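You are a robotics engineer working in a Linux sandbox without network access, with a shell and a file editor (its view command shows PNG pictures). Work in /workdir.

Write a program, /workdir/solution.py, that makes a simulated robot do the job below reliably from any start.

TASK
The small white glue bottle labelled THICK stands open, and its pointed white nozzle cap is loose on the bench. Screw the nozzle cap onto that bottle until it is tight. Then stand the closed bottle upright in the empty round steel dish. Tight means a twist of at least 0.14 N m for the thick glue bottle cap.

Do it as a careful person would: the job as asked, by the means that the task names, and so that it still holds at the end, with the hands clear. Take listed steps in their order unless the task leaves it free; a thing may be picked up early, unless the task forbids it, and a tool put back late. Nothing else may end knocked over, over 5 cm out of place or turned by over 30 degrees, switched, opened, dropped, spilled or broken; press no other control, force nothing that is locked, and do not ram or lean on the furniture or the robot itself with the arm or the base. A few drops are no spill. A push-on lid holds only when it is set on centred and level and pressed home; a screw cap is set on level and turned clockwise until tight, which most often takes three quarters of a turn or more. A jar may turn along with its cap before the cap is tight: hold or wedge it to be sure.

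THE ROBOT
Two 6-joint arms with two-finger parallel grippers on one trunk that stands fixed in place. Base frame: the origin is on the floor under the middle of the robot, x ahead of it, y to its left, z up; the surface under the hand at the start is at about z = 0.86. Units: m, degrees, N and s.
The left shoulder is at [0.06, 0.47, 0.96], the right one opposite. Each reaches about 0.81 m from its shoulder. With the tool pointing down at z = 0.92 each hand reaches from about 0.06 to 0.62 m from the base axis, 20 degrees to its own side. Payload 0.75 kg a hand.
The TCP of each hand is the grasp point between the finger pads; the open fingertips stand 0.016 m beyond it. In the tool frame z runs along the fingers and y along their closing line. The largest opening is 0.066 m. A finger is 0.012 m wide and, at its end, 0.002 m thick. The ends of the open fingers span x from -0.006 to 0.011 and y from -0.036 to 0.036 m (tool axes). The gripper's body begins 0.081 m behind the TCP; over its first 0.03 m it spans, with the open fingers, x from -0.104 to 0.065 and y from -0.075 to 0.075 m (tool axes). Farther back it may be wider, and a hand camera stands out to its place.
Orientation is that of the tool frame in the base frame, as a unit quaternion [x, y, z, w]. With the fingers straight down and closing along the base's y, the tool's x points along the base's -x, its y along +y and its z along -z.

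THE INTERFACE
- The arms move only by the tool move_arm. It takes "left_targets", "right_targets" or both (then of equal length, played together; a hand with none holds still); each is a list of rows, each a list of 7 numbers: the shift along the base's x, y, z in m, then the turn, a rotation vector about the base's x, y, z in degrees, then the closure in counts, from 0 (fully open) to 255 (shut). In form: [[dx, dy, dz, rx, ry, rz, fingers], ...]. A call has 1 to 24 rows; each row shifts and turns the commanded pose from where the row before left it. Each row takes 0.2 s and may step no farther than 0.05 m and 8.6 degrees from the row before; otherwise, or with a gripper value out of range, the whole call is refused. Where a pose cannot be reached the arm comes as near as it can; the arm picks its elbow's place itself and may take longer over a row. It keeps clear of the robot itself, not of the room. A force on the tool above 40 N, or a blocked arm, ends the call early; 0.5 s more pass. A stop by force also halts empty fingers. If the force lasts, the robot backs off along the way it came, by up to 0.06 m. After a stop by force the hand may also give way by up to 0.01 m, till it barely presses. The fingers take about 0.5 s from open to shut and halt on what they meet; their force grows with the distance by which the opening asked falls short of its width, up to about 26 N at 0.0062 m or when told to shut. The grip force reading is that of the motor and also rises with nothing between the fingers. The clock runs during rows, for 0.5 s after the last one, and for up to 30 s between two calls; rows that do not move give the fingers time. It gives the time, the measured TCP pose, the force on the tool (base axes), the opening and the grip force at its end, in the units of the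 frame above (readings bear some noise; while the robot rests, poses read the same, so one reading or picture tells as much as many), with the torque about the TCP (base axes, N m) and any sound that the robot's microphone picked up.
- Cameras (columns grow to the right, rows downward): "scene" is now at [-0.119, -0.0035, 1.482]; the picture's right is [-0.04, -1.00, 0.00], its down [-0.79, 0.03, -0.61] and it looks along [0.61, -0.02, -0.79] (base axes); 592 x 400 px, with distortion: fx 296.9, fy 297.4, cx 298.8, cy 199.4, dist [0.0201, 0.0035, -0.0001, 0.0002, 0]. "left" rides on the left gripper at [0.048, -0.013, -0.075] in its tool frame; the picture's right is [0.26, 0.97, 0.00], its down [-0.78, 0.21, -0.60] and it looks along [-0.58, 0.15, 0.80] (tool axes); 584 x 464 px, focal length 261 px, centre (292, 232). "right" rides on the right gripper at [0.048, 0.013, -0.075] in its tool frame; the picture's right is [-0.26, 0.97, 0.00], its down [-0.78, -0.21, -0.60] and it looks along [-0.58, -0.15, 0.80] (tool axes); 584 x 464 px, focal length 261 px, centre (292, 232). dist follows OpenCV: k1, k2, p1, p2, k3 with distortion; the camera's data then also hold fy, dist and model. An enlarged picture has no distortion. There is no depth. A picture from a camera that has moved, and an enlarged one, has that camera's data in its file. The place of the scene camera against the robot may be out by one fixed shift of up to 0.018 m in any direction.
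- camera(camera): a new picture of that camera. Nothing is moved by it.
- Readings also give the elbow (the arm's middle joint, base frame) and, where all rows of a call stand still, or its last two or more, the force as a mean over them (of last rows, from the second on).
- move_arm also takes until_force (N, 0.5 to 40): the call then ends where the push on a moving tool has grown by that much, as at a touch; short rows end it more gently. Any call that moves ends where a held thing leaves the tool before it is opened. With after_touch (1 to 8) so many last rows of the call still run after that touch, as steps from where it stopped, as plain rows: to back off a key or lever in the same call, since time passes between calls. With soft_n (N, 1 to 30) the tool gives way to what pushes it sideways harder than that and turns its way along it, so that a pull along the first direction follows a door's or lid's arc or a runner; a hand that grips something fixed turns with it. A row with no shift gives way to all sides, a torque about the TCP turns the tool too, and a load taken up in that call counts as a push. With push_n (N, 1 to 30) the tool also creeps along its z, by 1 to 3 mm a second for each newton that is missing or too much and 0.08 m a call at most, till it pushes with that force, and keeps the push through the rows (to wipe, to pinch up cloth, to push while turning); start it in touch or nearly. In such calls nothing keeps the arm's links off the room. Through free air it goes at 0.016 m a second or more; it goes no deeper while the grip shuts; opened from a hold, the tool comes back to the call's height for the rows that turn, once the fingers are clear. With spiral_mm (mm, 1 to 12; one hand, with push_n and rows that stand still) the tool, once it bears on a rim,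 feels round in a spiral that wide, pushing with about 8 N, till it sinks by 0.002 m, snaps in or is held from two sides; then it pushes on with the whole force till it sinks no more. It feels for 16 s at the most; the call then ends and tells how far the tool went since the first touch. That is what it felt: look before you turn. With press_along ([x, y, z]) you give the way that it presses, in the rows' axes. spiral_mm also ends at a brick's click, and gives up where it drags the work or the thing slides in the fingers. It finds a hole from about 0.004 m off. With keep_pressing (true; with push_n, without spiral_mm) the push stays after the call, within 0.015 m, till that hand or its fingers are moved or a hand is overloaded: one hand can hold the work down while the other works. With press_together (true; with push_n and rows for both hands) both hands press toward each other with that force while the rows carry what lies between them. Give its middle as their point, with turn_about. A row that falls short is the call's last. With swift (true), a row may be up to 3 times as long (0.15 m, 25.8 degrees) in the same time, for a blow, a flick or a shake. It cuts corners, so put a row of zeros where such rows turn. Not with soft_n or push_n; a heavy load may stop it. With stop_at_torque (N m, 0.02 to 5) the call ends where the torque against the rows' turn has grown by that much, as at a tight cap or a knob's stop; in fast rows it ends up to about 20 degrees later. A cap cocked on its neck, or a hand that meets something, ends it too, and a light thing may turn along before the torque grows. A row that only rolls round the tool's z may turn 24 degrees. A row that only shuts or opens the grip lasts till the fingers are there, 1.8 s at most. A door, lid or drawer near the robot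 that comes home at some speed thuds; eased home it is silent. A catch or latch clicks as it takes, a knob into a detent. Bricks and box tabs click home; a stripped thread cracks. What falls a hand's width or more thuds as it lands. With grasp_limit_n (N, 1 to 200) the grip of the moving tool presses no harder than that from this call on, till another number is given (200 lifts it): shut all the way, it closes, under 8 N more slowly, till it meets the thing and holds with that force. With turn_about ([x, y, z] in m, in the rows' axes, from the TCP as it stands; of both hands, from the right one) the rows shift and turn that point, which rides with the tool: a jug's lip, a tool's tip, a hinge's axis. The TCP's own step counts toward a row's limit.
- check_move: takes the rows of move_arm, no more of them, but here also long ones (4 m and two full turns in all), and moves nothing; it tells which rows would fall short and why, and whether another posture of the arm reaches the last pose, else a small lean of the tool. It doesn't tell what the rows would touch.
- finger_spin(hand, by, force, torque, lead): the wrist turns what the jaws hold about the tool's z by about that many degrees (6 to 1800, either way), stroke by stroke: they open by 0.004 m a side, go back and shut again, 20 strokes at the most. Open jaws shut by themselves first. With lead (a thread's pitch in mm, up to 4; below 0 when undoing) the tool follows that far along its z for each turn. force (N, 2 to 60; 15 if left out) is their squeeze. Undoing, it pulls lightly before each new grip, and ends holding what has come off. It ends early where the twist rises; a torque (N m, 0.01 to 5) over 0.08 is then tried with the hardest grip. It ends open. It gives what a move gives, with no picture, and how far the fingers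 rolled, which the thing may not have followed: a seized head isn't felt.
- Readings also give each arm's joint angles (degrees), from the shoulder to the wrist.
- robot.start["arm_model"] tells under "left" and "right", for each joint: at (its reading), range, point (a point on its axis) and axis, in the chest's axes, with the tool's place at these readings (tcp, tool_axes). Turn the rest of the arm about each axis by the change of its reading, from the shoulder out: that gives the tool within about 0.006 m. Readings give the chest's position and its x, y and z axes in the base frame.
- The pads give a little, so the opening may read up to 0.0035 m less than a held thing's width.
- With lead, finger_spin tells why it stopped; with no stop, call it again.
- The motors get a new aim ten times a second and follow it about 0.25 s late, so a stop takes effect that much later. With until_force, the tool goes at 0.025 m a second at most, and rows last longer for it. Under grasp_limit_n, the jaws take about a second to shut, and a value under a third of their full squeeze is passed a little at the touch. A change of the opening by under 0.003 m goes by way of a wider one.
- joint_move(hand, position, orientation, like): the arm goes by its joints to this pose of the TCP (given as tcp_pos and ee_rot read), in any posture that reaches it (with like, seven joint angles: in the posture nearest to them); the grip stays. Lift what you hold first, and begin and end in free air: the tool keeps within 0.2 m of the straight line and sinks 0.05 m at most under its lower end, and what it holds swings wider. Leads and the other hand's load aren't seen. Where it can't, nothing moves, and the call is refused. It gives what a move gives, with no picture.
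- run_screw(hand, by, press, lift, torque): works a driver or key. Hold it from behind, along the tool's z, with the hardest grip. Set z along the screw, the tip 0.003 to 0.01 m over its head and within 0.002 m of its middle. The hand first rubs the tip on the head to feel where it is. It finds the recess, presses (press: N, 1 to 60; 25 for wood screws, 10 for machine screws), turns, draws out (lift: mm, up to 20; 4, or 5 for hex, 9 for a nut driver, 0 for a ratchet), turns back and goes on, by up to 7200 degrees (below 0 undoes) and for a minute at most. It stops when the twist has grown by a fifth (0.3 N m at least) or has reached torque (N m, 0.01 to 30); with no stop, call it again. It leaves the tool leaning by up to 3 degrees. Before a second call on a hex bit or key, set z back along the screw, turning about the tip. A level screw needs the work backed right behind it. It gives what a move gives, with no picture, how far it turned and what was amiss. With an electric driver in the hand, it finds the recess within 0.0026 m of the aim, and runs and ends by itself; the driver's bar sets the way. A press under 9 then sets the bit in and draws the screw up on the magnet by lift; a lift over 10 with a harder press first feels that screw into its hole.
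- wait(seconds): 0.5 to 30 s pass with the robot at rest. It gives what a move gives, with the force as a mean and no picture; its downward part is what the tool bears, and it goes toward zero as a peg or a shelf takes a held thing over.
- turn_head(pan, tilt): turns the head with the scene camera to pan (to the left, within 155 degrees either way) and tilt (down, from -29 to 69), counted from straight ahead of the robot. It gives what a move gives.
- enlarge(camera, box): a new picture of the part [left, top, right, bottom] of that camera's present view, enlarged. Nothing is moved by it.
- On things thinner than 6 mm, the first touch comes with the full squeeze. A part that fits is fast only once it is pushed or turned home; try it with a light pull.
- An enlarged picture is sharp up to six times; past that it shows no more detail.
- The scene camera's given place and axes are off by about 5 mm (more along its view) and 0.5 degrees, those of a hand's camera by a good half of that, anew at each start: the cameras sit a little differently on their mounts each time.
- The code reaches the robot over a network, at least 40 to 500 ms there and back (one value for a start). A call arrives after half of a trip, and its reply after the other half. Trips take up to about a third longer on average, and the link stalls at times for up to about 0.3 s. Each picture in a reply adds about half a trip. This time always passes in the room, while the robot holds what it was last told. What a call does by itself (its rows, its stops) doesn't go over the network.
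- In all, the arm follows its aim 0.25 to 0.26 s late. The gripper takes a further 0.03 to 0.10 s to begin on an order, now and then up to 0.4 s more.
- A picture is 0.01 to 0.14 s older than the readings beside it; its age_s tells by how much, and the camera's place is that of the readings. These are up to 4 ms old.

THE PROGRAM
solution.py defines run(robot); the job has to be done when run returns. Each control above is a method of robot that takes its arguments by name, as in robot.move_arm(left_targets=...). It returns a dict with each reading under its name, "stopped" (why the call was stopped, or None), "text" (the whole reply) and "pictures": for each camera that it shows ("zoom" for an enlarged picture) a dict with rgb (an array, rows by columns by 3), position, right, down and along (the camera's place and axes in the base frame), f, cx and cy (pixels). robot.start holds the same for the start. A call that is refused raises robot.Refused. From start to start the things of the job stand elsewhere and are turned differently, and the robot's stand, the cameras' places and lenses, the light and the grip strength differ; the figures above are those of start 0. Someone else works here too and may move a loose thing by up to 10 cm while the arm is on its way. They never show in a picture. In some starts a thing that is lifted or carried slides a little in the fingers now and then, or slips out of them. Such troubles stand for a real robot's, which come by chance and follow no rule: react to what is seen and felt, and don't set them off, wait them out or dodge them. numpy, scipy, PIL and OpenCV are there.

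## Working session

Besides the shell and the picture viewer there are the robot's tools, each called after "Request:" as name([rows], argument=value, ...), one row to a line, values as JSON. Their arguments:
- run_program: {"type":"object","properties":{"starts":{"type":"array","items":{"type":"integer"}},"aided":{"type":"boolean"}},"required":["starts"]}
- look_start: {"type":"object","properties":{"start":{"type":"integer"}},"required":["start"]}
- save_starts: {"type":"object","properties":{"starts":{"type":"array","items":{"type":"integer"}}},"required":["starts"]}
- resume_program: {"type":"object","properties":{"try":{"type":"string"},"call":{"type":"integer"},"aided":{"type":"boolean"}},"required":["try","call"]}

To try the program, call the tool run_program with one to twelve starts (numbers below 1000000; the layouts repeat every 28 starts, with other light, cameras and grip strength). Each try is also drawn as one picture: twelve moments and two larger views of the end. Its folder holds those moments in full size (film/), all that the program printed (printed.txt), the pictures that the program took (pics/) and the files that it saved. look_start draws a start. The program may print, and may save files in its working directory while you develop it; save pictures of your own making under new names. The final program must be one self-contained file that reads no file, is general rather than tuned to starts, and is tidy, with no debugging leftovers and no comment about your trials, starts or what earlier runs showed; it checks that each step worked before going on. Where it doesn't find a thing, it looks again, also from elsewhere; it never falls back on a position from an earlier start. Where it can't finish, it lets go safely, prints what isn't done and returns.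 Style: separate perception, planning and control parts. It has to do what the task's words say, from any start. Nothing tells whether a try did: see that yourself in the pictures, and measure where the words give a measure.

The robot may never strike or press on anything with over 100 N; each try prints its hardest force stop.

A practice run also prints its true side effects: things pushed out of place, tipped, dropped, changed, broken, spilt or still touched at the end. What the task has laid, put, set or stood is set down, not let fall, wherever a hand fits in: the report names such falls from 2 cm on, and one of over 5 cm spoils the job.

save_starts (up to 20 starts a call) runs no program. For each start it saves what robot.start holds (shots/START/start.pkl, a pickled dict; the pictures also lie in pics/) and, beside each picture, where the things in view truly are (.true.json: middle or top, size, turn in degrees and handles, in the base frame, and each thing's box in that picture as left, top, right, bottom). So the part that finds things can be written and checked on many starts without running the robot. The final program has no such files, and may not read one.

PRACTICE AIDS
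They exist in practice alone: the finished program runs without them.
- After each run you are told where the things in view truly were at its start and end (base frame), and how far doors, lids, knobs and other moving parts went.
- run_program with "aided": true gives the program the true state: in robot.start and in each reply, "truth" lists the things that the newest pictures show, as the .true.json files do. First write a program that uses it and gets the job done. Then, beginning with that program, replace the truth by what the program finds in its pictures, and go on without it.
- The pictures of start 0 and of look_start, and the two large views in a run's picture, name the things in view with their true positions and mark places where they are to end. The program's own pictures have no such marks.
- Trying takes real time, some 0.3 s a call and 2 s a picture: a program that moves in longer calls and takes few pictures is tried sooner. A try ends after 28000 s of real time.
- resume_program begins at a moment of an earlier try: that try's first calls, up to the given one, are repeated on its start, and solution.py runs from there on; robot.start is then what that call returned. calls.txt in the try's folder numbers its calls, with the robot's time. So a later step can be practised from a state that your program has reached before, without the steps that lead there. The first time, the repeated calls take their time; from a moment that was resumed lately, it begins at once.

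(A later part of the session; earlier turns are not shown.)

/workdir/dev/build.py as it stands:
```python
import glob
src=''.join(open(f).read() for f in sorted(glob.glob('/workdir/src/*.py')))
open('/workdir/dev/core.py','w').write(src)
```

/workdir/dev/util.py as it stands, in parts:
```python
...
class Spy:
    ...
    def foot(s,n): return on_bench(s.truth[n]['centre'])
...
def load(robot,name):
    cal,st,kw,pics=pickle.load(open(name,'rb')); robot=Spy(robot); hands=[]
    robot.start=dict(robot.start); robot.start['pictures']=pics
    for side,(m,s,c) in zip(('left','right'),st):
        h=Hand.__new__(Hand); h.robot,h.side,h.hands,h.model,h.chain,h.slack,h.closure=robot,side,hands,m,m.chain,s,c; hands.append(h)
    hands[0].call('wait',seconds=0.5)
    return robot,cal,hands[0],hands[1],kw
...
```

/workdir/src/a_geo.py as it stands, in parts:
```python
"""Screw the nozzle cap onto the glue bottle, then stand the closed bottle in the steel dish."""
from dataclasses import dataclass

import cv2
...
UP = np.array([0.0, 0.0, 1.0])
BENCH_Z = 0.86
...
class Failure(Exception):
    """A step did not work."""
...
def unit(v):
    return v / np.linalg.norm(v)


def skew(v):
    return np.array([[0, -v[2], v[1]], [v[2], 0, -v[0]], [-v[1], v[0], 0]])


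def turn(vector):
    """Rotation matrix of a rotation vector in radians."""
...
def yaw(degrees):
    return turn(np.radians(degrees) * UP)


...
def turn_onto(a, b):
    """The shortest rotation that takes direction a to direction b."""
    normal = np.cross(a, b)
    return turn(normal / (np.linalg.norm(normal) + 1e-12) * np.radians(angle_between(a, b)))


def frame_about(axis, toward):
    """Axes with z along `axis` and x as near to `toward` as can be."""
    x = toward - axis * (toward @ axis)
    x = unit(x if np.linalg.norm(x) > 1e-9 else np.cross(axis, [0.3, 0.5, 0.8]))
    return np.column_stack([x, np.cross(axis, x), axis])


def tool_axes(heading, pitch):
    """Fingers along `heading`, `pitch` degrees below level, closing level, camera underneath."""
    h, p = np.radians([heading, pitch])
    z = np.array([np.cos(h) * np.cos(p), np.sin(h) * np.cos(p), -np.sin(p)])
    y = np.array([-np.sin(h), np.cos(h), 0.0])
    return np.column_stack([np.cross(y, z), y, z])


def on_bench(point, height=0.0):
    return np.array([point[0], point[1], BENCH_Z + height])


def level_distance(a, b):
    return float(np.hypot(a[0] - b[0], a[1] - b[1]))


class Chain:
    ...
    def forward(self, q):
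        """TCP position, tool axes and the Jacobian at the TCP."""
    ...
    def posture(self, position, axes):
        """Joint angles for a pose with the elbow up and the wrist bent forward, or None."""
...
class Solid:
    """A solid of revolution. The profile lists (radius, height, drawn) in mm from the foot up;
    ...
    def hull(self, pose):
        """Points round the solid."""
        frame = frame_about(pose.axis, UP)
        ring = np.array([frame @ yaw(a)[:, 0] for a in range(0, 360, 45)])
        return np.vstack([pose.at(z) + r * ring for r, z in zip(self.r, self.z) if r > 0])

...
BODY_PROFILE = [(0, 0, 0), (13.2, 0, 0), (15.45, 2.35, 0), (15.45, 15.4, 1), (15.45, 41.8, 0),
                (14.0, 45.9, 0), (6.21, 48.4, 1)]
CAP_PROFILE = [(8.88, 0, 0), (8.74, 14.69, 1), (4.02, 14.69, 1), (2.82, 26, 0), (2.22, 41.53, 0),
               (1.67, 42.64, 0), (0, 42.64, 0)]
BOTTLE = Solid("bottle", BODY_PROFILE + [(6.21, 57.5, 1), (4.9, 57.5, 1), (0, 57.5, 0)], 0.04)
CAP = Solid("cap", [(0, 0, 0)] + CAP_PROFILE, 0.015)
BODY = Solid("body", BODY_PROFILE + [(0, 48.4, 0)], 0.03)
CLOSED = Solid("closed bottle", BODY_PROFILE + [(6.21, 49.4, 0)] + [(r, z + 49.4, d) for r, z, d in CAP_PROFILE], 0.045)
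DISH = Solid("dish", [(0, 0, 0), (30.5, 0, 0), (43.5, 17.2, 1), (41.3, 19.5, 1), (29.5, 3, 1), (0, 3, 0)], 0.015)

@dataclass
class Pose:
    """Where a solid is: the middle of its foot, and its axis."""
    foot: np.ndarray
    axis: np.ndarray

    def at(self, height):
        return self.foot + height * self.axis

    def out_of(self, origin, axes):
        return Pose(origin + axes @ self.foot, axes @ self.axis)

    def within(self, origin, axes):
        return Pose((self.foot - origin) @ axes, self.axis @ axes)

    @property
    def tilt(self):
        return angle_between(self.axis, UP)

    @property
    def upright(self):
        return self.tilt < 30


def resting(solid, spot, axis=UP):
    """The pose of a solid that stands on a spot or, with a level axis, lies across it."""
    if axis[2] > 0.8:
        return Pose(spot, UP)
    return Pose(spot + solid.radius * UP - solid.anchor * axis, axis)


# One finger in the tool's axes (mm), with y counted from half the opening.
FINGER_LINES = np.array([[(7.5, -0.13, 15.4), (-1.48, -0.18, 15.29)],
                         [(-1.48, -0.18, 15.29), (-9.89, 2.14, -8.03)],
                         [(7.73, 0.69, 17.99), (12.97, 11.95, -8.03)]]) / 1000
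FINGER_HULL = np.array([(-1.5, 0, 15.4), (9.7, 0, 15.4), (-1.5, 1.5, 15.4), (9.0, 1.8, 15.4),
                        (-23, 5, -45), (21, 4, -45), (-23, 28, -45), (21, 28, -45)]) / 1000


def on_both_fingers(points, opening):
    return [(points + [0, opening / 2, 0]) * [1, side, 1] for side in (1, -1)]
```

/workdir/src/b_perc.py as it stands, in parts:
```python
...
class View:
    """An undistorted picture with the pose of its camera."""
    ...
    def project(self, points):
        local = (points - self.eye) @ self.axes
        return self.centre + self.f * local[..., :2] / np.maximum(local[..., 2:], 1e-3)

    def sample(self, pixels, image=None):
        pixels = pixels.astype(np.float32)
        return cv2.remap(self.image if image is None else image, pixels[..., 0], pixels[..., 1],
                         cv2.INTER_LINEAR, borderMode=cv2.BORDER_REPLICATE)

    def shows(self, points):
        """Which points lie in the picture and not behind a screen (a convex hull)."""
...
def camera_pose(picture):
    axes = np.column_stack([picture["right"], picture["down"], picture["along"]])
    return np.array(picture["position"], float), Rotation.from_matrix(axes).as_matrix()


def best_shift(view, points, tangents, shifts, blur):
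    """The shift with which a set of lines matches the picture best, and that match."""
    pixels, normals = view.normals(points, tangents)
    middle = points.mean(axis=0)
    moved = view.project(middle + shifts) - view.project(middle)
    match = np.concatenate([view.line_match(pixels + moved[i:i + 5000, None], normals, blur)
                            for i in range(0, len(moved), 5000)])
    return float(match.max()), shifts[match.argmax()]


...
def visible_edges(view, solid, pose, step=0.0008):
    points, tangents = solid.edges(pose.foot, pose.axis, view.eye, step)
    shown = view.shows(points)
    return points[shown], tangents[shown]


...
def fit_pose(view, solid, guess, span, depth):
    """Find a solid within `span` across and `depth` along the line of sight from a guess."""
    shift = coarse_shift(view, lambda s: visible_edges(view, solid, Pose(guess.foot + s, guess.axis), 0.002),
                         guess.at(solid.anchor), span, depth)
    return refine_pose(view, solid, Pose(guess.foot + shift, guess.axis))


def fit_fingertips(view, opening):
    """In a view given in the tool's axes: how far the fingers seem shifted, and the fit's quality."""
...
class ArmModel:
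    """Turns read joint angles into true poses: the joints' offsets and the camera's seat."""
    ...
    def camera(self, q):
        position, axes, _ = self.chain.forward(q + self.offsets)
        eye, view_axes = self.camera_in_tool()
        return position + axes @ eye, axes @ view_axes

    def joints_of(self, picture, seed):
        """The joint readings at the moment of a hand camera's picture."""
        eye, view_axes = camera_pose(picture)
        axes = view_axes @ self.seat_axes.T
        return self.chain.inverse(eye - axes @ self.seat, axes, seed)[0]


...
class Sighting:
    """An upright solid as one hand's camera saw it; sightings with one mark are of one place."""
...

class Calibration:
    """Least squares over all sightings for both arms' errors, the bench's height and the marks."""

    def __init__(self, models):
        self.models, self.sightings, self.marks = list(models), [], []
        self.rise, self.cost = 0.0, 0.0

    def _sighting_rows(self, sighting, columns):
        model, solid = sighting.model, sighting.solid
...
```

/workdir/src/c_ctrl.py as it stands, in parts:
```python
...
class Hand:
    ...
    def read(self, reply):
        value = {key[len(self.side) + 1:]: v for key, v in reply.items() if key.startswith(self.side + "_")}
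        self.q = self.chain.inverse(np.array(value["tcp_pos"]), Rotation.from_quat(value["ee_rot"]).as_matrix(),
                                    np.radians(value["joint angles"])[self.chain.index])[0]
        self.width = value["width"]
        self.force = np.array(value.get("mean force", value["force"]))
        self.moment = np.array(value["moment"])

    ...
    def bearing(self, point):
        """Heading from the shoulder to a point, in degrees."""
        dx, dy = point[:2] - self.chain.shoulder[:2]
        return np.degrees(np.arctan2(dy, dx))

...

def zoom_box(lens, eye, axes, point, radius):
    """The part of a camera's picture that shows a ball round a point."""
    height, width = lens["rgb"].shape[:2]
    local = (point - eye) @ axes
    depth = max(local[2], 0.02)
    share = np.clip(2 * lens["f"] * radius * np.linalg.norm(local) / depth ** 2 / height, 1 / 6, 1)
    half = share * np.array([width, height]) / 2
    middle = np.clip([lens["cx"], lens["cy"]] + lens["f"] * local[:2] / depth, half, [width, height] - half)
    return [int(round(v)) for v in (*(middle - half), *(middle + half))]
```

```bash
cd /workdir
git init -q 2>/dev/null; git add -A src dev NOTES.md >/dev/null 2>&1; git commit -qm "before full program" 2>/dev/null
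python3 - <<'E'
s=open('/workdir/src/b_perc.py').read()
old=s[s.index('class Calibration:'):]
new='''@dataclass
class Ray:
    """The scene camera's line of sight to a point at some height above a mark."""
    eye: np.ndarray
    direction: np.ndarray
    height: float
    mark: int


class Calibration:
    """Least squares over all that was seen, for both arms' errors, the bench's height, the scene
    camera's shift and the marks: places on the bench where something was seen to rest."""

    RISE, SCENE, MARKS = 24, 25, 28

    def __init__(self, models):
        self.models, self.sightings, self.rays, self.marks = list(models), [], [], []
        self.rise, self.scene_shift, self.cost = 0.0, np.zeros(3), 0.0

    def place(self, mark, height=0.0):
        return on_bench(self.marks[mark], self.rise + height)

    def _place_rows(self, mark, columns):
        rows = np.zeros((3, columns))
        rows[0, self.MARKS + 2 * mark] = rows[1, self.MARKS + 2 * mark + 1] = rows[2, self.RISE] = 1
        return rows

    def _sighting_rows(self, sighting, columns):
        model, solid = sighting.model, sighting.solid
        tcp, axes, jacobian = model.chain.forward(sighting.q + model.offsets)
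        eye, view_axes = model.camera(sighting.q)
        pose = sighting.pose.out_of(eye, view_axes)
        point = pose.at(solid.anchor)
        rows = np.vstack([-self._place_rows(sighting.mark, columns), np.zeros((2, columns))])
        arm = 12 * self.models.index(model)
        rows[:3, arm:arm + 12] = np.c_[jacobian[:3] - skew(point - tcp) @ jacobian[3:], axes,
                                       -skew(point - eye) @ axes]
        rows[3:, arm:arm + 12] = (-skew(pose.axis) @ np.c_[jacobian[3:], np.zeros((3, 3)), axes])[:2]
        error = np.r_[point - self.place(sighting.mark, solid.anchor), pose.axis[:2]]
        distance = np.linalg.norm(point - eye)
        sd = np.array([0.0003, 0.0003, 0.0004 + 0.0005 * distance ** 2 / solid.height])
        weight = np.zeros((5, 5))
        weight[:3, :3] = frame_about(unit(point - eye), UP).T / sd[:, None]
        weight[3:, 3:] = np.eye(2) / (0.002 + 0.0012 * distance / solid.height)
        return weight @ rows, weight @ error

    def _ray_rows(self, ray, columns):
        weight = frame_about(ray.direction, UP).T[:2] / 0.003
        rows = self._place_rows(ray.mark, columns) - np.eye(3, columns, self.SCENE)
        return weight @ rows, weight @ (self.place(ray.mark, ray.height) - ray.eye - self.scene_shift)

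    def _prior_rows(self, columns):
        sd = np.r_[ArmModel.PRIOR_SD, ArmModel.PRIOR_SD, 0.002, [0.01] * 3]
        values = np.r_[self.models[0].errors, self.models[1].errors, self.rise, self.scene_shift]
        rows, errors = [np.eye(len(sd), columns) / sd[:, None]], [values / sd]
        for i, model in enumerate(self.models):
            if model.finger_shift is not None:
                block = np.zeros((3, columns))
                block[:, 12 * i + 6:12 * i + 12] = np.c_[np.eye(3), -skew(PAD_MIDDLE - model.seat)]
                rows.append(block / 0.0003)
                errors.append((block[:, :len(values)] @ values + model.finger_shift) / 0.0003)
        return rows, errors

    def solve(self):
        columns = self.MARKS + 2 * len(self.marks)
        for _ in range(6):
            rows, errors = self._prior_rows(columns)
            self.cost = float(sum(e @ e for e in errors))
            for block, error in ([self._sighting_rows(s, columns) for s in self.sightings]
                                 + [self._ray_rows(ray, columns) for ray in self.rays]):
                self.cost += float(error @ error)
                damping = (1 + (error / 4) ** 2) ** -0.25
                rows.append(block * damping[:, None])
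                errors.append(error * damping)
            step = -np.linalg.lstsq(np.vstack(rows), np.concatenate(errors), rcond=None)[0]
            for i, model in enumerate(self.models):
                model.errors = model.errors + step[12 * i:12 * i + 12]
            self.rise = self.rise + step[self.RISE]
            self.scene_shift = self.scene_shift + step[self.SCENE:self.MARKS]
            self.marks = [mark + shift for mark, shift in zip(self.marks, step[self.MARKS:].reshape(-1, 2))]

    def add_ray(self, eye, point):
        """A new mark under a point that the scene camera sees from `eye`."""
        self.marks.append(point[:2])
        self.rays.append(Ray(eye - self.scene_shift, unit(point - eye), point[2] - BENCH_Z, len(self.marks) - 1))
        return len(self.marks) - 1

    def add_sighting(self, model, q, solid, pose, mark):
        """Take in a sighting (pose in the camera's axes) and give its mark: `mark` if the thing
        can still be at that place, a new one if it has moved, None if it isn't upright on the bench."""
        before = self.marks, self.rise, self.scene_shift, self.cost, [m.errors for m in self.models]
        for candidate in ([] if mark is None else [mark]) + [len(self.marks)]:
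            if candidate == len(self.marks):
                self.marks = self.marks + [pose.out_of(*model.camera(q)).at(solid.anchor)[:2]]
            self.sightings.append(Sighting(model, q, solid, pose, candidate))
            self.solve()
            if self.cost - before[3] < 45:
                return candidate
            self.sightings.pop()
            self.marks, self.rise, self.scene_shift, self.cost, errors = before
            for arm, error in zip(self.models, errors):
                arm.errors = error
        return None

    def knows(self, model):
        return any(sighting.model is model for sighting in self.sightings)
'''
s=s.replace(old,new)
s=s.replace('''def best_shift(view''','''def zoom_box(lens, eye, axes, point, radius):
    """The part of a camera's picture that shows a ball round a point."""
    height, width = lens["rgb"].shape[:2]
    local = (point - eye) @ axes
    depth = max(local[2], 0.02)
    share = np.clip(2 * lens["f"] * radius * np.linalg.norm(local) / depth ** 2 / height, 1 / 6, 1)
    half = share * np.array([width, height]) / 2
    middle = np.clip([lens["cx"], lens["cy"]] + lens["f"] * local[:2] / depth, half, [width, height] - half)
    return [int(round(v)) for v in (*(middle - half), *(middle + half))]


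def best_shift(view''')
open('/workdir/src/b_perc.py','w').write(s)

s=open('/workdir/src/a_geo.py').read()
s=s.replace('''

def on_both_fingers(points, opening):''','''PAD_MIDDLE = np.array([0.004, 0, 0.008])


def box_points(low, high):
    """Points that fill a box given in mm."""
    ticks = [np.linspace(a, b, int(np.ceil((b - a) / 20)) + 1) for a, b in zip(low, high)]
    return np.stack(np.meshgrid(*ticks), axis=-1).reshape(-1, 3) / 1000


FINGER_POINTS = np.vstack([FINGER_HULL[:4] + t * (FINGER_HULL[4:] - FINGER_HULL[:4]) for t in np.linspace(0, 1.5, 7)])
GRIPPER_POINTS = np.vstack([box_points((-35, -75, -125), (30, 75, -81)),
                            box_points((-104, -22, -125), (-50, 22, -85)),
                            box_points((41, -25, -94), (65, 25, -70))])


def on_both_fingers(points, opening):''')
open('/workdir/src/a_geo.py','w').write(s)
E
cat > src/b_scene.py <<'E'


# ======================================================================================
# Perception: the things on the bench
# ======================================================================================

def ruddiness(colours):
    """High on wood, near zero on white, steel and black."""
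    return (colours[..., 0] - colours[..., 2]) / (colours[..., 0] + colours[..., 2] + 20)


def bench_grid(xs, ys):
    return np.stack(np.meshgrid(xs, ys, [BENCH_Z], indexing="ij"), axis=-1)[:, :, 0]


def find_strip(view):
    """The front and the back edge (x) of the bare wooden strip of the bench."""
    xs = np.arange(0.1, 0.8, 0.003)
    colours = np.median(view.sample(view.project(bench_grid(xs, np.arange(-0.3, 0.3, 0.01)))), axis=1)
    redness = colours[:, 0] - colours[:, 2]
    count, labels = cv2.connectedComponents(np.uint8(redness > 0.45 * np.percentile(redness, 85))[None])
    if count < 2:
        raise Failure("the bench is not in view")
    return xs[labels[0] == 1 + np.bincount(labels[0])[1:].argmax()][[0, -1]]


def pale_patches(view, front, back):
    """Middle and radius of each patch on or by the strip that is paler than the wood."""
    strip = bench_grid(np.arange(front, back, 0.01), np.arange(-1, 1, 0.01)).reshape(-1, 3)
    strip = strip[view.shows(strip)]
    if len(strip) < 20:
        return []
    wood = np.median(view.sample(view.project(strip)[None])[0], axis=0)
    image = cv2.GaussianBlur(view.image, (0, 0), 1.0)
    pale = (ruddiness(image) < 0.62 * ruddiness(wood)) & (image[..., 2] > 0.95 * wood[2])
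    pale = cv2.morphologyEx(np.uint8(pale), cv2.MORPH_CLOSE, np.ones((9, 9), np.uint8))
    patches = []
    for left, top, width, height, area in cv2.connectedComponentsWithStats(pale)[2][1:]:
        ray = view.axes @ np.r_[([left + width / 2, top + height / 2] - view.centre) / view.f, 1]
        middle = view.eye + ray * (BENCH_Z + 0.02 - view.eye[2]) / min(ray[2], -0.01)
        pixel = np.linalg.norm(middle - view.eye) / view.f
        if area * pixel ** 2 > 0.006 ** 2 and front - 0.03 < middle[0] < back + 0.12:
            patches.append((on_bench(middle), min(0.6 * max(width, height) * pixel, 0.1)))
    return patches


@dataclass
class Find:
    """A solid at rest on a spot of the bench, and how well it matches a view."""
    match: float
    view: View
    solid: Solid
    spot: np.ndarray
    axis: np.ndarray


def search_bench(view, solid, spot, axes, span, blur):
    """The best match for a solid that rests within `span` of a spot, along one of the axes."""
    steps = np.arange(-span, span, 1.2 * blur * np.linalg.norm(spot - view.eye) / view.f)
    shifts = bench_grid(steps, steps).reshape(-1, 3) - BENCH_Z * UP
    best = Find(-1.0, view, solid, spot, axes[0])
    for axis in axes:
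        points, tangents = visible_edges(view, solid, resting(solid, spot, axis), solid.size / 30)
        if len(points) >= 20:
            match, shift = best_shift(view, points, tangents, shifts, blur)
            if match > best.match:
                best = Find(match, view, solid, spot + shift, axis)
    return best


def find_resting(view, solid, spot, span, upright):
    """Search round a spot for a standing or a lying solid, first coarsely, then finely."""
    def axes(middle, degrees):
        return [UP] if upright else [yaw(d) @ middle for d in degrees]

    rough = search_bench(view, solid, spot, axes(np.array([1.0, 0, 0]), range(0, 360, 12)), span, 2.2)
    return search_bench(view, solid, rough.spot, axes(rough.axis, range(-8, 9, 2)), 0.005, 1.3)


@dataclass
class Thing:
    """One of the job's things; while it rests where it was seen, it has a mark of the calibration."""
    solid: Solid
    pose: Pose
    mark: int = None

    @property
    def spot(self):
        return on_bench(self.pose.at(self.solid.anchor))


class World:
    """The bench and the things on it, as the cameras have shown them."""

    SHAPES = {"dish": [DISH], "bottle": [BOTTLE, CLOSED], "cap": [CAP]}
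    FOUND, FITTED = 0.5, 0.5

    def __init__(self, robot, hands):
        self.robot, self.hands = robot, hands
        self.lenses = dict(robot.start["pictures"])
        self.calibration = Calibration(hand.model for hand in hands)
        self.things, self.edge_marks = {}, []

    @property
    def strip(self):
        return [self.calibration.place(mark)[0] for mark in self.edge_marks]

    @property
    def closed(self):
        return "bottle" in self.things and self.things["bottle"].solid is CLOSED

    @property
    def missing(self):
        return [name for name in self.SHAPES if name not in self.things and not (name == "cap" and self.closed)]

    def _enlarge(self, camera, eye, axes, point, radius):
        box = zoom_box(self.lenses[camera], eye, axes, point, radius)
        return self.robot.enlarge(camera=camera, box=box)["pictures"]["zoom"]

    def _scene_pose(self):
        eye, axes = camera_pose(self.lenses["scene"])
        return eye + self.calibration.scene_shift, axes

    def scene_view(self, point, radius):
        return View(self._enlarge("scene", *self._scene_pose(), point, radius), *self._scene_pose())

    def hand_view(self, hand, point, radius):
        """A hand camera's view round a point, and the joint readings when it was taken."""
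        picture = self._enlarge(hand.side, *hand.model.camera(hand.q), point, radius)
        q = hand.model.joints_of(picture, hand.q)
        view = View(picture, *hand.model.camera(q))
        for other in self.hands:
            position, axes = other.pose
            view.screens += [ConvexHull(position + finger @ axes.T).equations
                             for finger in on_both_fingers(FINGER_HULL, other.width)]
        return view, q

    def read_scene(self):
        """Take a whole scene picture, as is needed after each turn of the head."""
        self.lenses["scene"] = self.robot.camera(camera="scene")["pictures"]["scene"]
        if not self.edge_marks:
            view = View(self.lenses["scene"], *self._scene_pose())
            self.edge_marks = [self.calibration.add_ray(view.eye, on_bench([x, 0])) for x in find_strip(view)]

    def measure_fingers(self, hand, opening):
        """Find where a hand's camera sits against its empty fingers."""
        model = hand.model
        picture = self._enlarge(hand.side, model.seat, model.seat_axes, PAD_MIDDLE, 0.033)
        shift, quality = fit_fingertips(View(picture, model.seat, model.seat_axes), opening)
        if quality > self.FITTED:
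            model.finger_shift = shift
            self.calibration.solve()

    def _best_find(self, views, solids, upright):
        finds = [find_resting(view, solid, spot, radius + 0.015, upright)
                 for view in views for spot, radius in pale_patches(view, *self.strip) for solid in solids]
        return max((find for find in finds if find.match > self.FOUND), key=lambda find: find.match, default=None)

    def _settle(self, thing, find, from_scene):
        thing.pose = resting(find.solid, find.spot, find.axis)
        thing.mark = self.calibration.add_ray(find.view.eye, thing.pose.at(find.solid.anchor)) if from_scene else None
        return thing

    def search(self, views, from_scene):
        """Look for the things that are still missing, standing or else lying."""
        for name, solids in self.SHAPES.items():
            if name in self.missing:
                find = self._best_find(views, solids, True)
                if find is None and name != "dish":
                    find = self._best_find(views, solids, False)
                if find is not None:
                    self.things[name] = self._settle(Thing(find.solid, None), find, from_scene)

    def has_moved(self, thing):
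        """Whether the scene camera shows a thing at another place; if so, that place is taken over."""
        find = self._best_find([self.scene_view(thing.spot, 0.14)], [thing.solid], thing.pose.upright)
        moved = find is not None and level_distance(find.spot, thing.spot) > 0.012
        if moved:
            self._settle(thing, find, True)
        return moved

    def fit(self, hand, solid, guess, spans):
        """A solid's pose near a guess as a hand's camera sees it, and the joint readings then."""
        for span in spans:
            view, q = self.hand_view(hand, guess.at(solid.height / 2), solid.size / 2 + span)
            if hand.load is not None and hand.load.solid is not solid:
                view.screens.append(ConvexHull(hand.load.solid.hull(hand.load.pose.out_of(*hand.pose))).equations)
            pose, quality = fit_pose(view, solid, guess, span, min(span, 0.03))
            if quality > self.FITTED:
                return pose, q
        raise Failure(f"the {hand.side} camera does not show the {solid.name} where it should be")

    def sight(self, hand, thing):
        """Measure a resting thing with a hand's camera; if it stands, this also calibrates the arm."""
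        spans = (0.015, 0.05) if self.calibration.knows(hand.model) else (0.05, 0.07)
        thing.pose, q = self.fit(hand, thing.solid, thing.pose, spans)
        if thing.pose.upright:
            seen = thing.pose.within(*hand.model.camera(q))
            thing.mark = self.calibration.add_sighting(hand.model, q, thing.solid, seen, thing.mark)
        else:
            thing.mark = None
        for other in self.things.values():
            if other.mark is not None:
                other.pose = resting(other.solid, self.calibration.place(other.mark), other.pose.axis)

    def sight_load(self, hand, spans=(0.006, 0.02)):
        """Measure anew how a hand holds its load."""
        pose, q = self.fit(hand, hand.load.solid, hand.load.pose.out_of(*hand.pose), spans)
        hand.load.pose = pose.within(*hand.chain.forward(q + hand.model.offsets)[:2])
E
cat > src/c_plan.py <<'E'


# ======================================================================================
# Planning
# ======================================================================================

@dataclass
class Grip:
    """Where the fingers take a thing: the point at `height` on its axis comes to `spot` in the tool."""
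    height: float
    spot: np.ndarray
    width: float
    force: float
    standoff: float

    @property
    def opening(self):
        return self.width + 0.025


HARDEST = 200
CAP_GRIP = Grip(0.0085, np.array([0.0005, 0, 0.0095]), 0.0177, HARDEST, 0.08)
TOP_GRIP = replace(CAP_GRIP, height=CAP_GRIP.height + CAP_SEAT + 0.001)
BODY_GRIP = Grip(0.033, np.array([0.004, 0, 0.004]), 0.031, 16, 0.1)
COUNTER_GRIP = Grip(0.022, np.array([0.004, 0, -0.003]), 0.031, HARDEST, 0.11)


@dataclass
class Stance:
    """How a hand stands to a thing: at slant 0 the fingers point along `side`, square to the thing's
    axis, and at slant 90 along the axis toward the foot. Ease runs from 0 (barely possible) to 1."""
    hand: "Hand"
    grip: Grip
    side: np.ndarray
    slant: float
    ease: float = 0.0

    def tool_pose(self, pose, back=0.0):
        axes = frame_about(pose.axis, self.side) @ tool_axes(0, self.slant)
        return pose.at(self.grip.height) - axes @ (self.grip.spot + back * UP), axes


@dataclass
class Load:
    """What a hand holds: its pose is in the tool's axes."""
    solid: Solid
    pose: Pose
    stance: Stance
    width: float

    def tool_pose(self, stance, goal):
        """The pose of the tool, close to a stance, that puts the load at a goal."""
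        axes = stance.tool_pose(goal)[1]
        axes = turn_onto(axes @ self.pose.axis, goal.axis) @ axes
        return goal.at(stance.grip.height) - axes @ self.pose.at(stance.grip.height), axes


def comfort(chain, q):
    """How far a posture is from a stretched elbow, a straight wrist and the joints' limits (1: far)."""
    if q is None:
        return -1.0
    to_limit = np.degrees(min((q - chain.limits[:, 0]).min(), (chain.limits[:, 1] - q).min()))
    return min(1.0, (np.degrees(q[2]) - 20) / 40, (np.degrees(q[4]) - 10) / 30, to_limit / 15)


def joint_line(start, end):
    """Postures from one to another, a small step apart."""
    count = int(np.ceil(max(np.max(np.abs(end - start) / np.radians([2.5, 2.5, 3, 6, 6, 7])), 1)))
    return [start + (end - start) * (i + 1) / count for i in range(count)]


class Planner:
    """Chooses stances, places and routes that the arms can reach and that touch nothing."""

    # All that lies behind the wooden strip is taken for a wall of this height.
    WALL_HEIGHT = 0.135
    EASY, POSSIBLE = 0.7, 0.25
    STANDING_SLANTS = (90, 75, 60, 45)
    ERECTING_SLANTS = (45, 40, 50, 135, 130, 140)

    def __init__(self, world):
        self.world = world

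    def obstacles(self, apart_from=None):
        """The resting things as (spot, radius, top), but for those that cover a spot."""
        cylinders = []
        for thing in self.world.things.values():
            radius, height = ((thing.solid.radius, thing.solid.height) if thing.pose.upright
                              else (0.65 * thing.solid.height, 2 * thing.solid.radius))
            if apart_from is None or level_distance(thing.spot, apart_from) > radius:
                cylinders.append((thing.spot, radius, BENCH_Z + height))
        return cylinders

    def clearance(self, points, obstacles):
        x, y, z = points.T
        gaps = [np.maximum(self.world.strip[1] - x, z - BENCH_Z - self.WALL_HEIGHT)]
        gaps += [np.maximum(np.hypot(x - spot[0], y - spot[1]) - radius, z - top) for spot, radius, top in obstacles]
        return float(np.min(gaps))

    def ease(self, stance, pose):
        """How easily a hand comes up to a thing in a stance, and how little its wrist must twist."""
        chain, obstacles = stance.hand.chain, self.obstacles(pose.at(stance.grip.height))
        fingers = np.vstack(on_both_fingers(FINGER_POINTS, stance.grip.opening))
        ease = 1.0
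        for back in (0.0, stance.grip.standoff):
            position, axes = stance.tool_pose(pose, back)
            q = chain.posture(position, axes)
            ease = min(ease, comfort(chain, q))
            if ease < 0:
                return ease
            body = position + GRIPPER_POINTS @ axes.T
            gap = min(self.clearance(np.vstack([body, position + fingers @ axes.T]), obstacles),
                      1.5 * (body[:, 2].min() - BENCH_Z))
            ease = min(ease, gap / 0.025)
        return ease - 0.02 * (abs(q[3]) + 0.5 * abs(q[5]))

    def best_stance(self, hand, grip, slant, pose):
        sides = [yaw(d)[:, 0] for d in range(0, 360, 15)] if pose.upright else [UP, -UP]
        stances = [Stance(hand, grip, side, slant) for side in sides]
        for stance in stances:
            stance.ease = self.ease(stance, pose)
        return max(stances, key=lambda stance: stance.ease)

    def free_spots(self, thing=None):
        """Spots well inside the strip with room for a hand round them."""
        front, back = self.world.strip
        spots = bench_grid(np.arange(front + 0.09, back - 0.06, 0.02), np.arange(-0.36, 0.37, 0.02)).reshape(-1, 3)
        others = [other for other in self.world.things.values() if other is not thing]
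        return [spot for spot in spots
                if all(level_distance(spot, other.spot) > other.solid.size / 2 + 0.055 for other in others)]

    def capping_stance(self, hand, bottle):
        """The stance for setting the cap on a bottle, with the wrist wound back for the turn."""
        chain, neck = hand.chain, Pose(bottle.at(BOTTLE.height), UP)
        grip = replace(CAP_GRIP, standoff=0.025)
        heading = hand.bearing(neck.foot) + 100 * chain.mirror
        stances = [Stance(hand, grip, yaw(heading - d)[:, 0], 90) for d in range(0, 181, 45)]
        position, axes = stances[0].tool_pose(neck, grip.standoff)
        sweep = position + np.vstack(on_both_fingers(FINGER_POINTS, grip.width)) @ axes.T
        sweep = np.vstack([neck.foot + (sweep - neck.foot - grip.standoff * UP) @ yaw(d) for d in range(0, 180, 30)])
        stances[0].ease = min(comfort(chain, chain.posture(position, axes)),
                              self.clearance(sweep, self.obstacles(neck.foot)) / 0.025)
        return stances[0]

    def transfer(self, hands, thing, goals):
        """The stance in which to take a thing, and the first of the goals that it is easy to bring it to."""
        grip = CAP_GRIP if thing.solid is CAP else BODY_GRIP
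        goals = iter(goals)
        first = next(goals, None)
        if first is None:
            return None
        slants = self.STANDING_SLANTS if thing.pose.upright else self.ERECTING_SLANTS if first.upright else (0, 180)
        takes = [self.best_stance(hand, grip, slant, thing.pose) for hand in hands for slant in slants]
        takes = [take for take in takes if take.ease > self.POSSIBLE]
        enough = min(self.EASY, max((take.ease for take in takes), default=1) - 0.05)
        best_ease, best = self.POSSIBLE, None
        for goal in chained([first], goals) if takes else ():
            for take in takes:
                ease = min(take.ease, self.best_stance(take.hand, grip, take.slant, goal).ease)
                if ease > best_ease + 0.02:
                    best_ease, best = ease, (take, goal)
            if best_ease >= enough:
                break
        return best

    def twisting_stances(self, turner, holder):
        """Where to hold the bottle aslant in the air, so that one hand turns the cap and the other holds the body."""
        middle = np.mean(self.world.strip)
        options = []
        for x, y, heading, pitch in product((middle, middle - 0.03), (0.03, 0.0, -0.03), (70, 60), (55, 50)):
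            axis = -tool_axes(heading, pitch)[:, 2]
            pose = Pose(np.array([x, y, BENCH_Z + 0.105]) - 0.068 * axis, axis)
            hold = Stance(holder, COUNTER_GRIP, np.array([0, -axis[2], axis[1]]), 0)
            turning = Stance(turner, replace(TOP_GRIP, standoff=0.0), -UP, 90)
            position, axes = turning.tool_pose(pose)
            q = turner.chain.posture(position, axes)
            if q is not None:
                turning.side = axes @ yaw(-150 - np.degrees(q[5]))[:, 0] * -1
                ease = min(self.ease(hold, pose), self.ease(turning, pose))
                options.append((ease - 2 * (middle - x), pose, turning, hold))
        ease, *plan = max(options, key=lambda option: option[0], default=(0,))
        if ease < self.POSSIBLE:
            raise Failure("the hands cannot meet over the bench")
        return plan

    def route(self, hand, position, axes):
        """True joint angles to a pose: up, across at the lowest level that is clear, and down."""
        chain, (start, start_axes) = hand.chain, hand.pose
        here, there = hand.q + hand.model.offsets, chain.posture(position, axes)
        if comfort(chain, there) < -0.2:
            raise Failure(f"a place is out of the {hand.side} hand's reach")
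        points = np.vstack([GRIPPER_POINTS, *on_both_fingers(FINGER_POINTS, hand.width)]
                           + ([hand.load.solid.hull(hand.load.pose)] if hand.load else []))
        obstacles, wanted = self.obstacles(), 0.02 if hand.load else 0.035

        def raised(q, point, point_axes, level):
            higher = chain.posture(np.r_[point[:2], level], point_axes) if level > point[2] else None
            return higher if comfort(chain, higher) > 0 else q

        def gap(q):
            tcp, tool, _ = chain.forward(q)
            cloud = tcp + points @ tool.T
            return min(self.clearance(cloud, obstacles), cloud[:, 2].min() - BENCH_Z)

        up, over, best_gap, best = here, there, 0.003, None
        for level in np.arange(min(start[2], position[2]), BENCH_Z + 0.3, 0.012):
            up, over = raised(up, start, start_axes, level), raised(over, position, axes, level)
            least = min(gap(q) for q in [up] + joint_line(up, over))
            if least > best_gap + 0.002:
                best_gap, best = least, [here, up, over, there]
            if best_gap >= wanted:
                break
        if best is None:
            raise Failure(f"the {hand.side} hand has no clear way")
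        return [q for a, b in zip(best, best[1:]) if a is not b for q in joint_line(a, b)]
E
git mv -f src/c_ctrl.py src/d_ctrl.py 2>/dev/null || mv src/c_ctrl.py src/d_ctrl.py
python3 - <<'E'
s=open('/workdir/src/a_geo.py').read()
s=s.replace('from dataclasses import dataclass\n','from dataclasses import dataclass, replace\nfrom itertools import chain as chained, product\n')
s=s.replace('CLOSED = Solid("closed bottle", BODY_PROFILE + [(6.21, 49.4, 0)] + [(r, z + 49.4, d) for r, z, d in CAP_PROFILE], 0.045)',
'''CAP_SEAT = 0.0494
CLOSED = Solid("closed bottle", BODY_PROFILE + [(r, z + 1000 * CAP_SEAT, drawn)
                                                for r, z, drawn in [(6.21, 0, 0)] + CAP_PROFILE], 0.045)''')
open('/workdir/src/a_geo.py','w').write(s)
E
grep -n "stop\|Stop" runs/0*/printed.txt | head; cat runs/020_start16/calls.txt | tail -40 | cut -c1-170
```

```text
runs/003_start4/printed.txt:1:['stopped', 'text', 'time', 'left_tcp_pos', 'left_ee_rot', 'left_force', 'left_moment', 'left_width', 'left_grasp_force', 'left_joint angles', 'left_elbow', 'right_tcp_pos', 'right_ee_rot', 'right_force', 'right_moment', 'right_width', 'right_grasp_force', 'right_joint angles', 'right_elbow', 'chest position', 'chest axes', 'head pan, tilt', 'truth', 'pictures', 'arm_model']
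runs/020_start16/printed.txt:24:dict_keys(['stopped', 'text', 'time', 'left_tcp_pos', 'left_ee_rot', 'left_force', 'left_moment', 'left_width', 'left_grasp_force', 'left_joint angles', 'left_elbow', 'right_tcp_pos', 'right_ee_rot', 'right_force', 'right_moment', 'right_width', 'right_grasp_force', 'right_joint angles', 'right_elbow', 'chest position', 'chest axes', 'head pan, tilt', 'fingers rolled', 'strokes', 'truth', 'pictures'])
runs/020_start16/printed.txt:25:spin n32 t189.9 tcp [345.94  18.12 966.34] q6 175 F [6.4 8.7 1.1] Mz -0.056 w 65.7 | stopped: the force on the tool changed by as much as was asked; the commanded pose is now the measured one | fingers rolled: 148.0 | strokes: 5
runs/021_start16/printed.txt:2:dict_keys(['stopped', 'text', 'taken', 'truth', 'pictures'])
67 79.4 s move_arm
68 79.5 s camera
69 81.3 s move_arm
70 81.3 s camera
71 83.0 s move_arm
72 82.4 s camera
73 83.6 s wait
74 85.2 s move_arm
75 85.3 s camera
76 86.9 s move_arm
77 87.0 s camera
78 88.6 s move_arm
79 88.9 s camera
80 90.5 s move_arm
81 90.6 s camera
82 91.8 s move_arm
83 91.9 s camera
84 94.7 s move_arm
85 96.3 s move_arm
86 98.7 s move_arm
87 98.8 s camera
88 103.2 s move_arm
89 104.6 s move_arm
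90 104.7 s enlarge
91 106.6 s move_arm
92 106.7 s enlarge
93 108.8 s move_arm
94 108.8 s enlarge
95 110.3 s move_arm
96 110.4 s enlarge
97 111.8 s move_arm
98 111.9 s enlarge
99 113.9 s move_arm
100 113.9 s camera
101 114.0 s camera
102 114.1 s enlarge
103 115.2 s wait
104 189.9 s finger_spin
105 190.0 s camera
106 190.1 s camera
```

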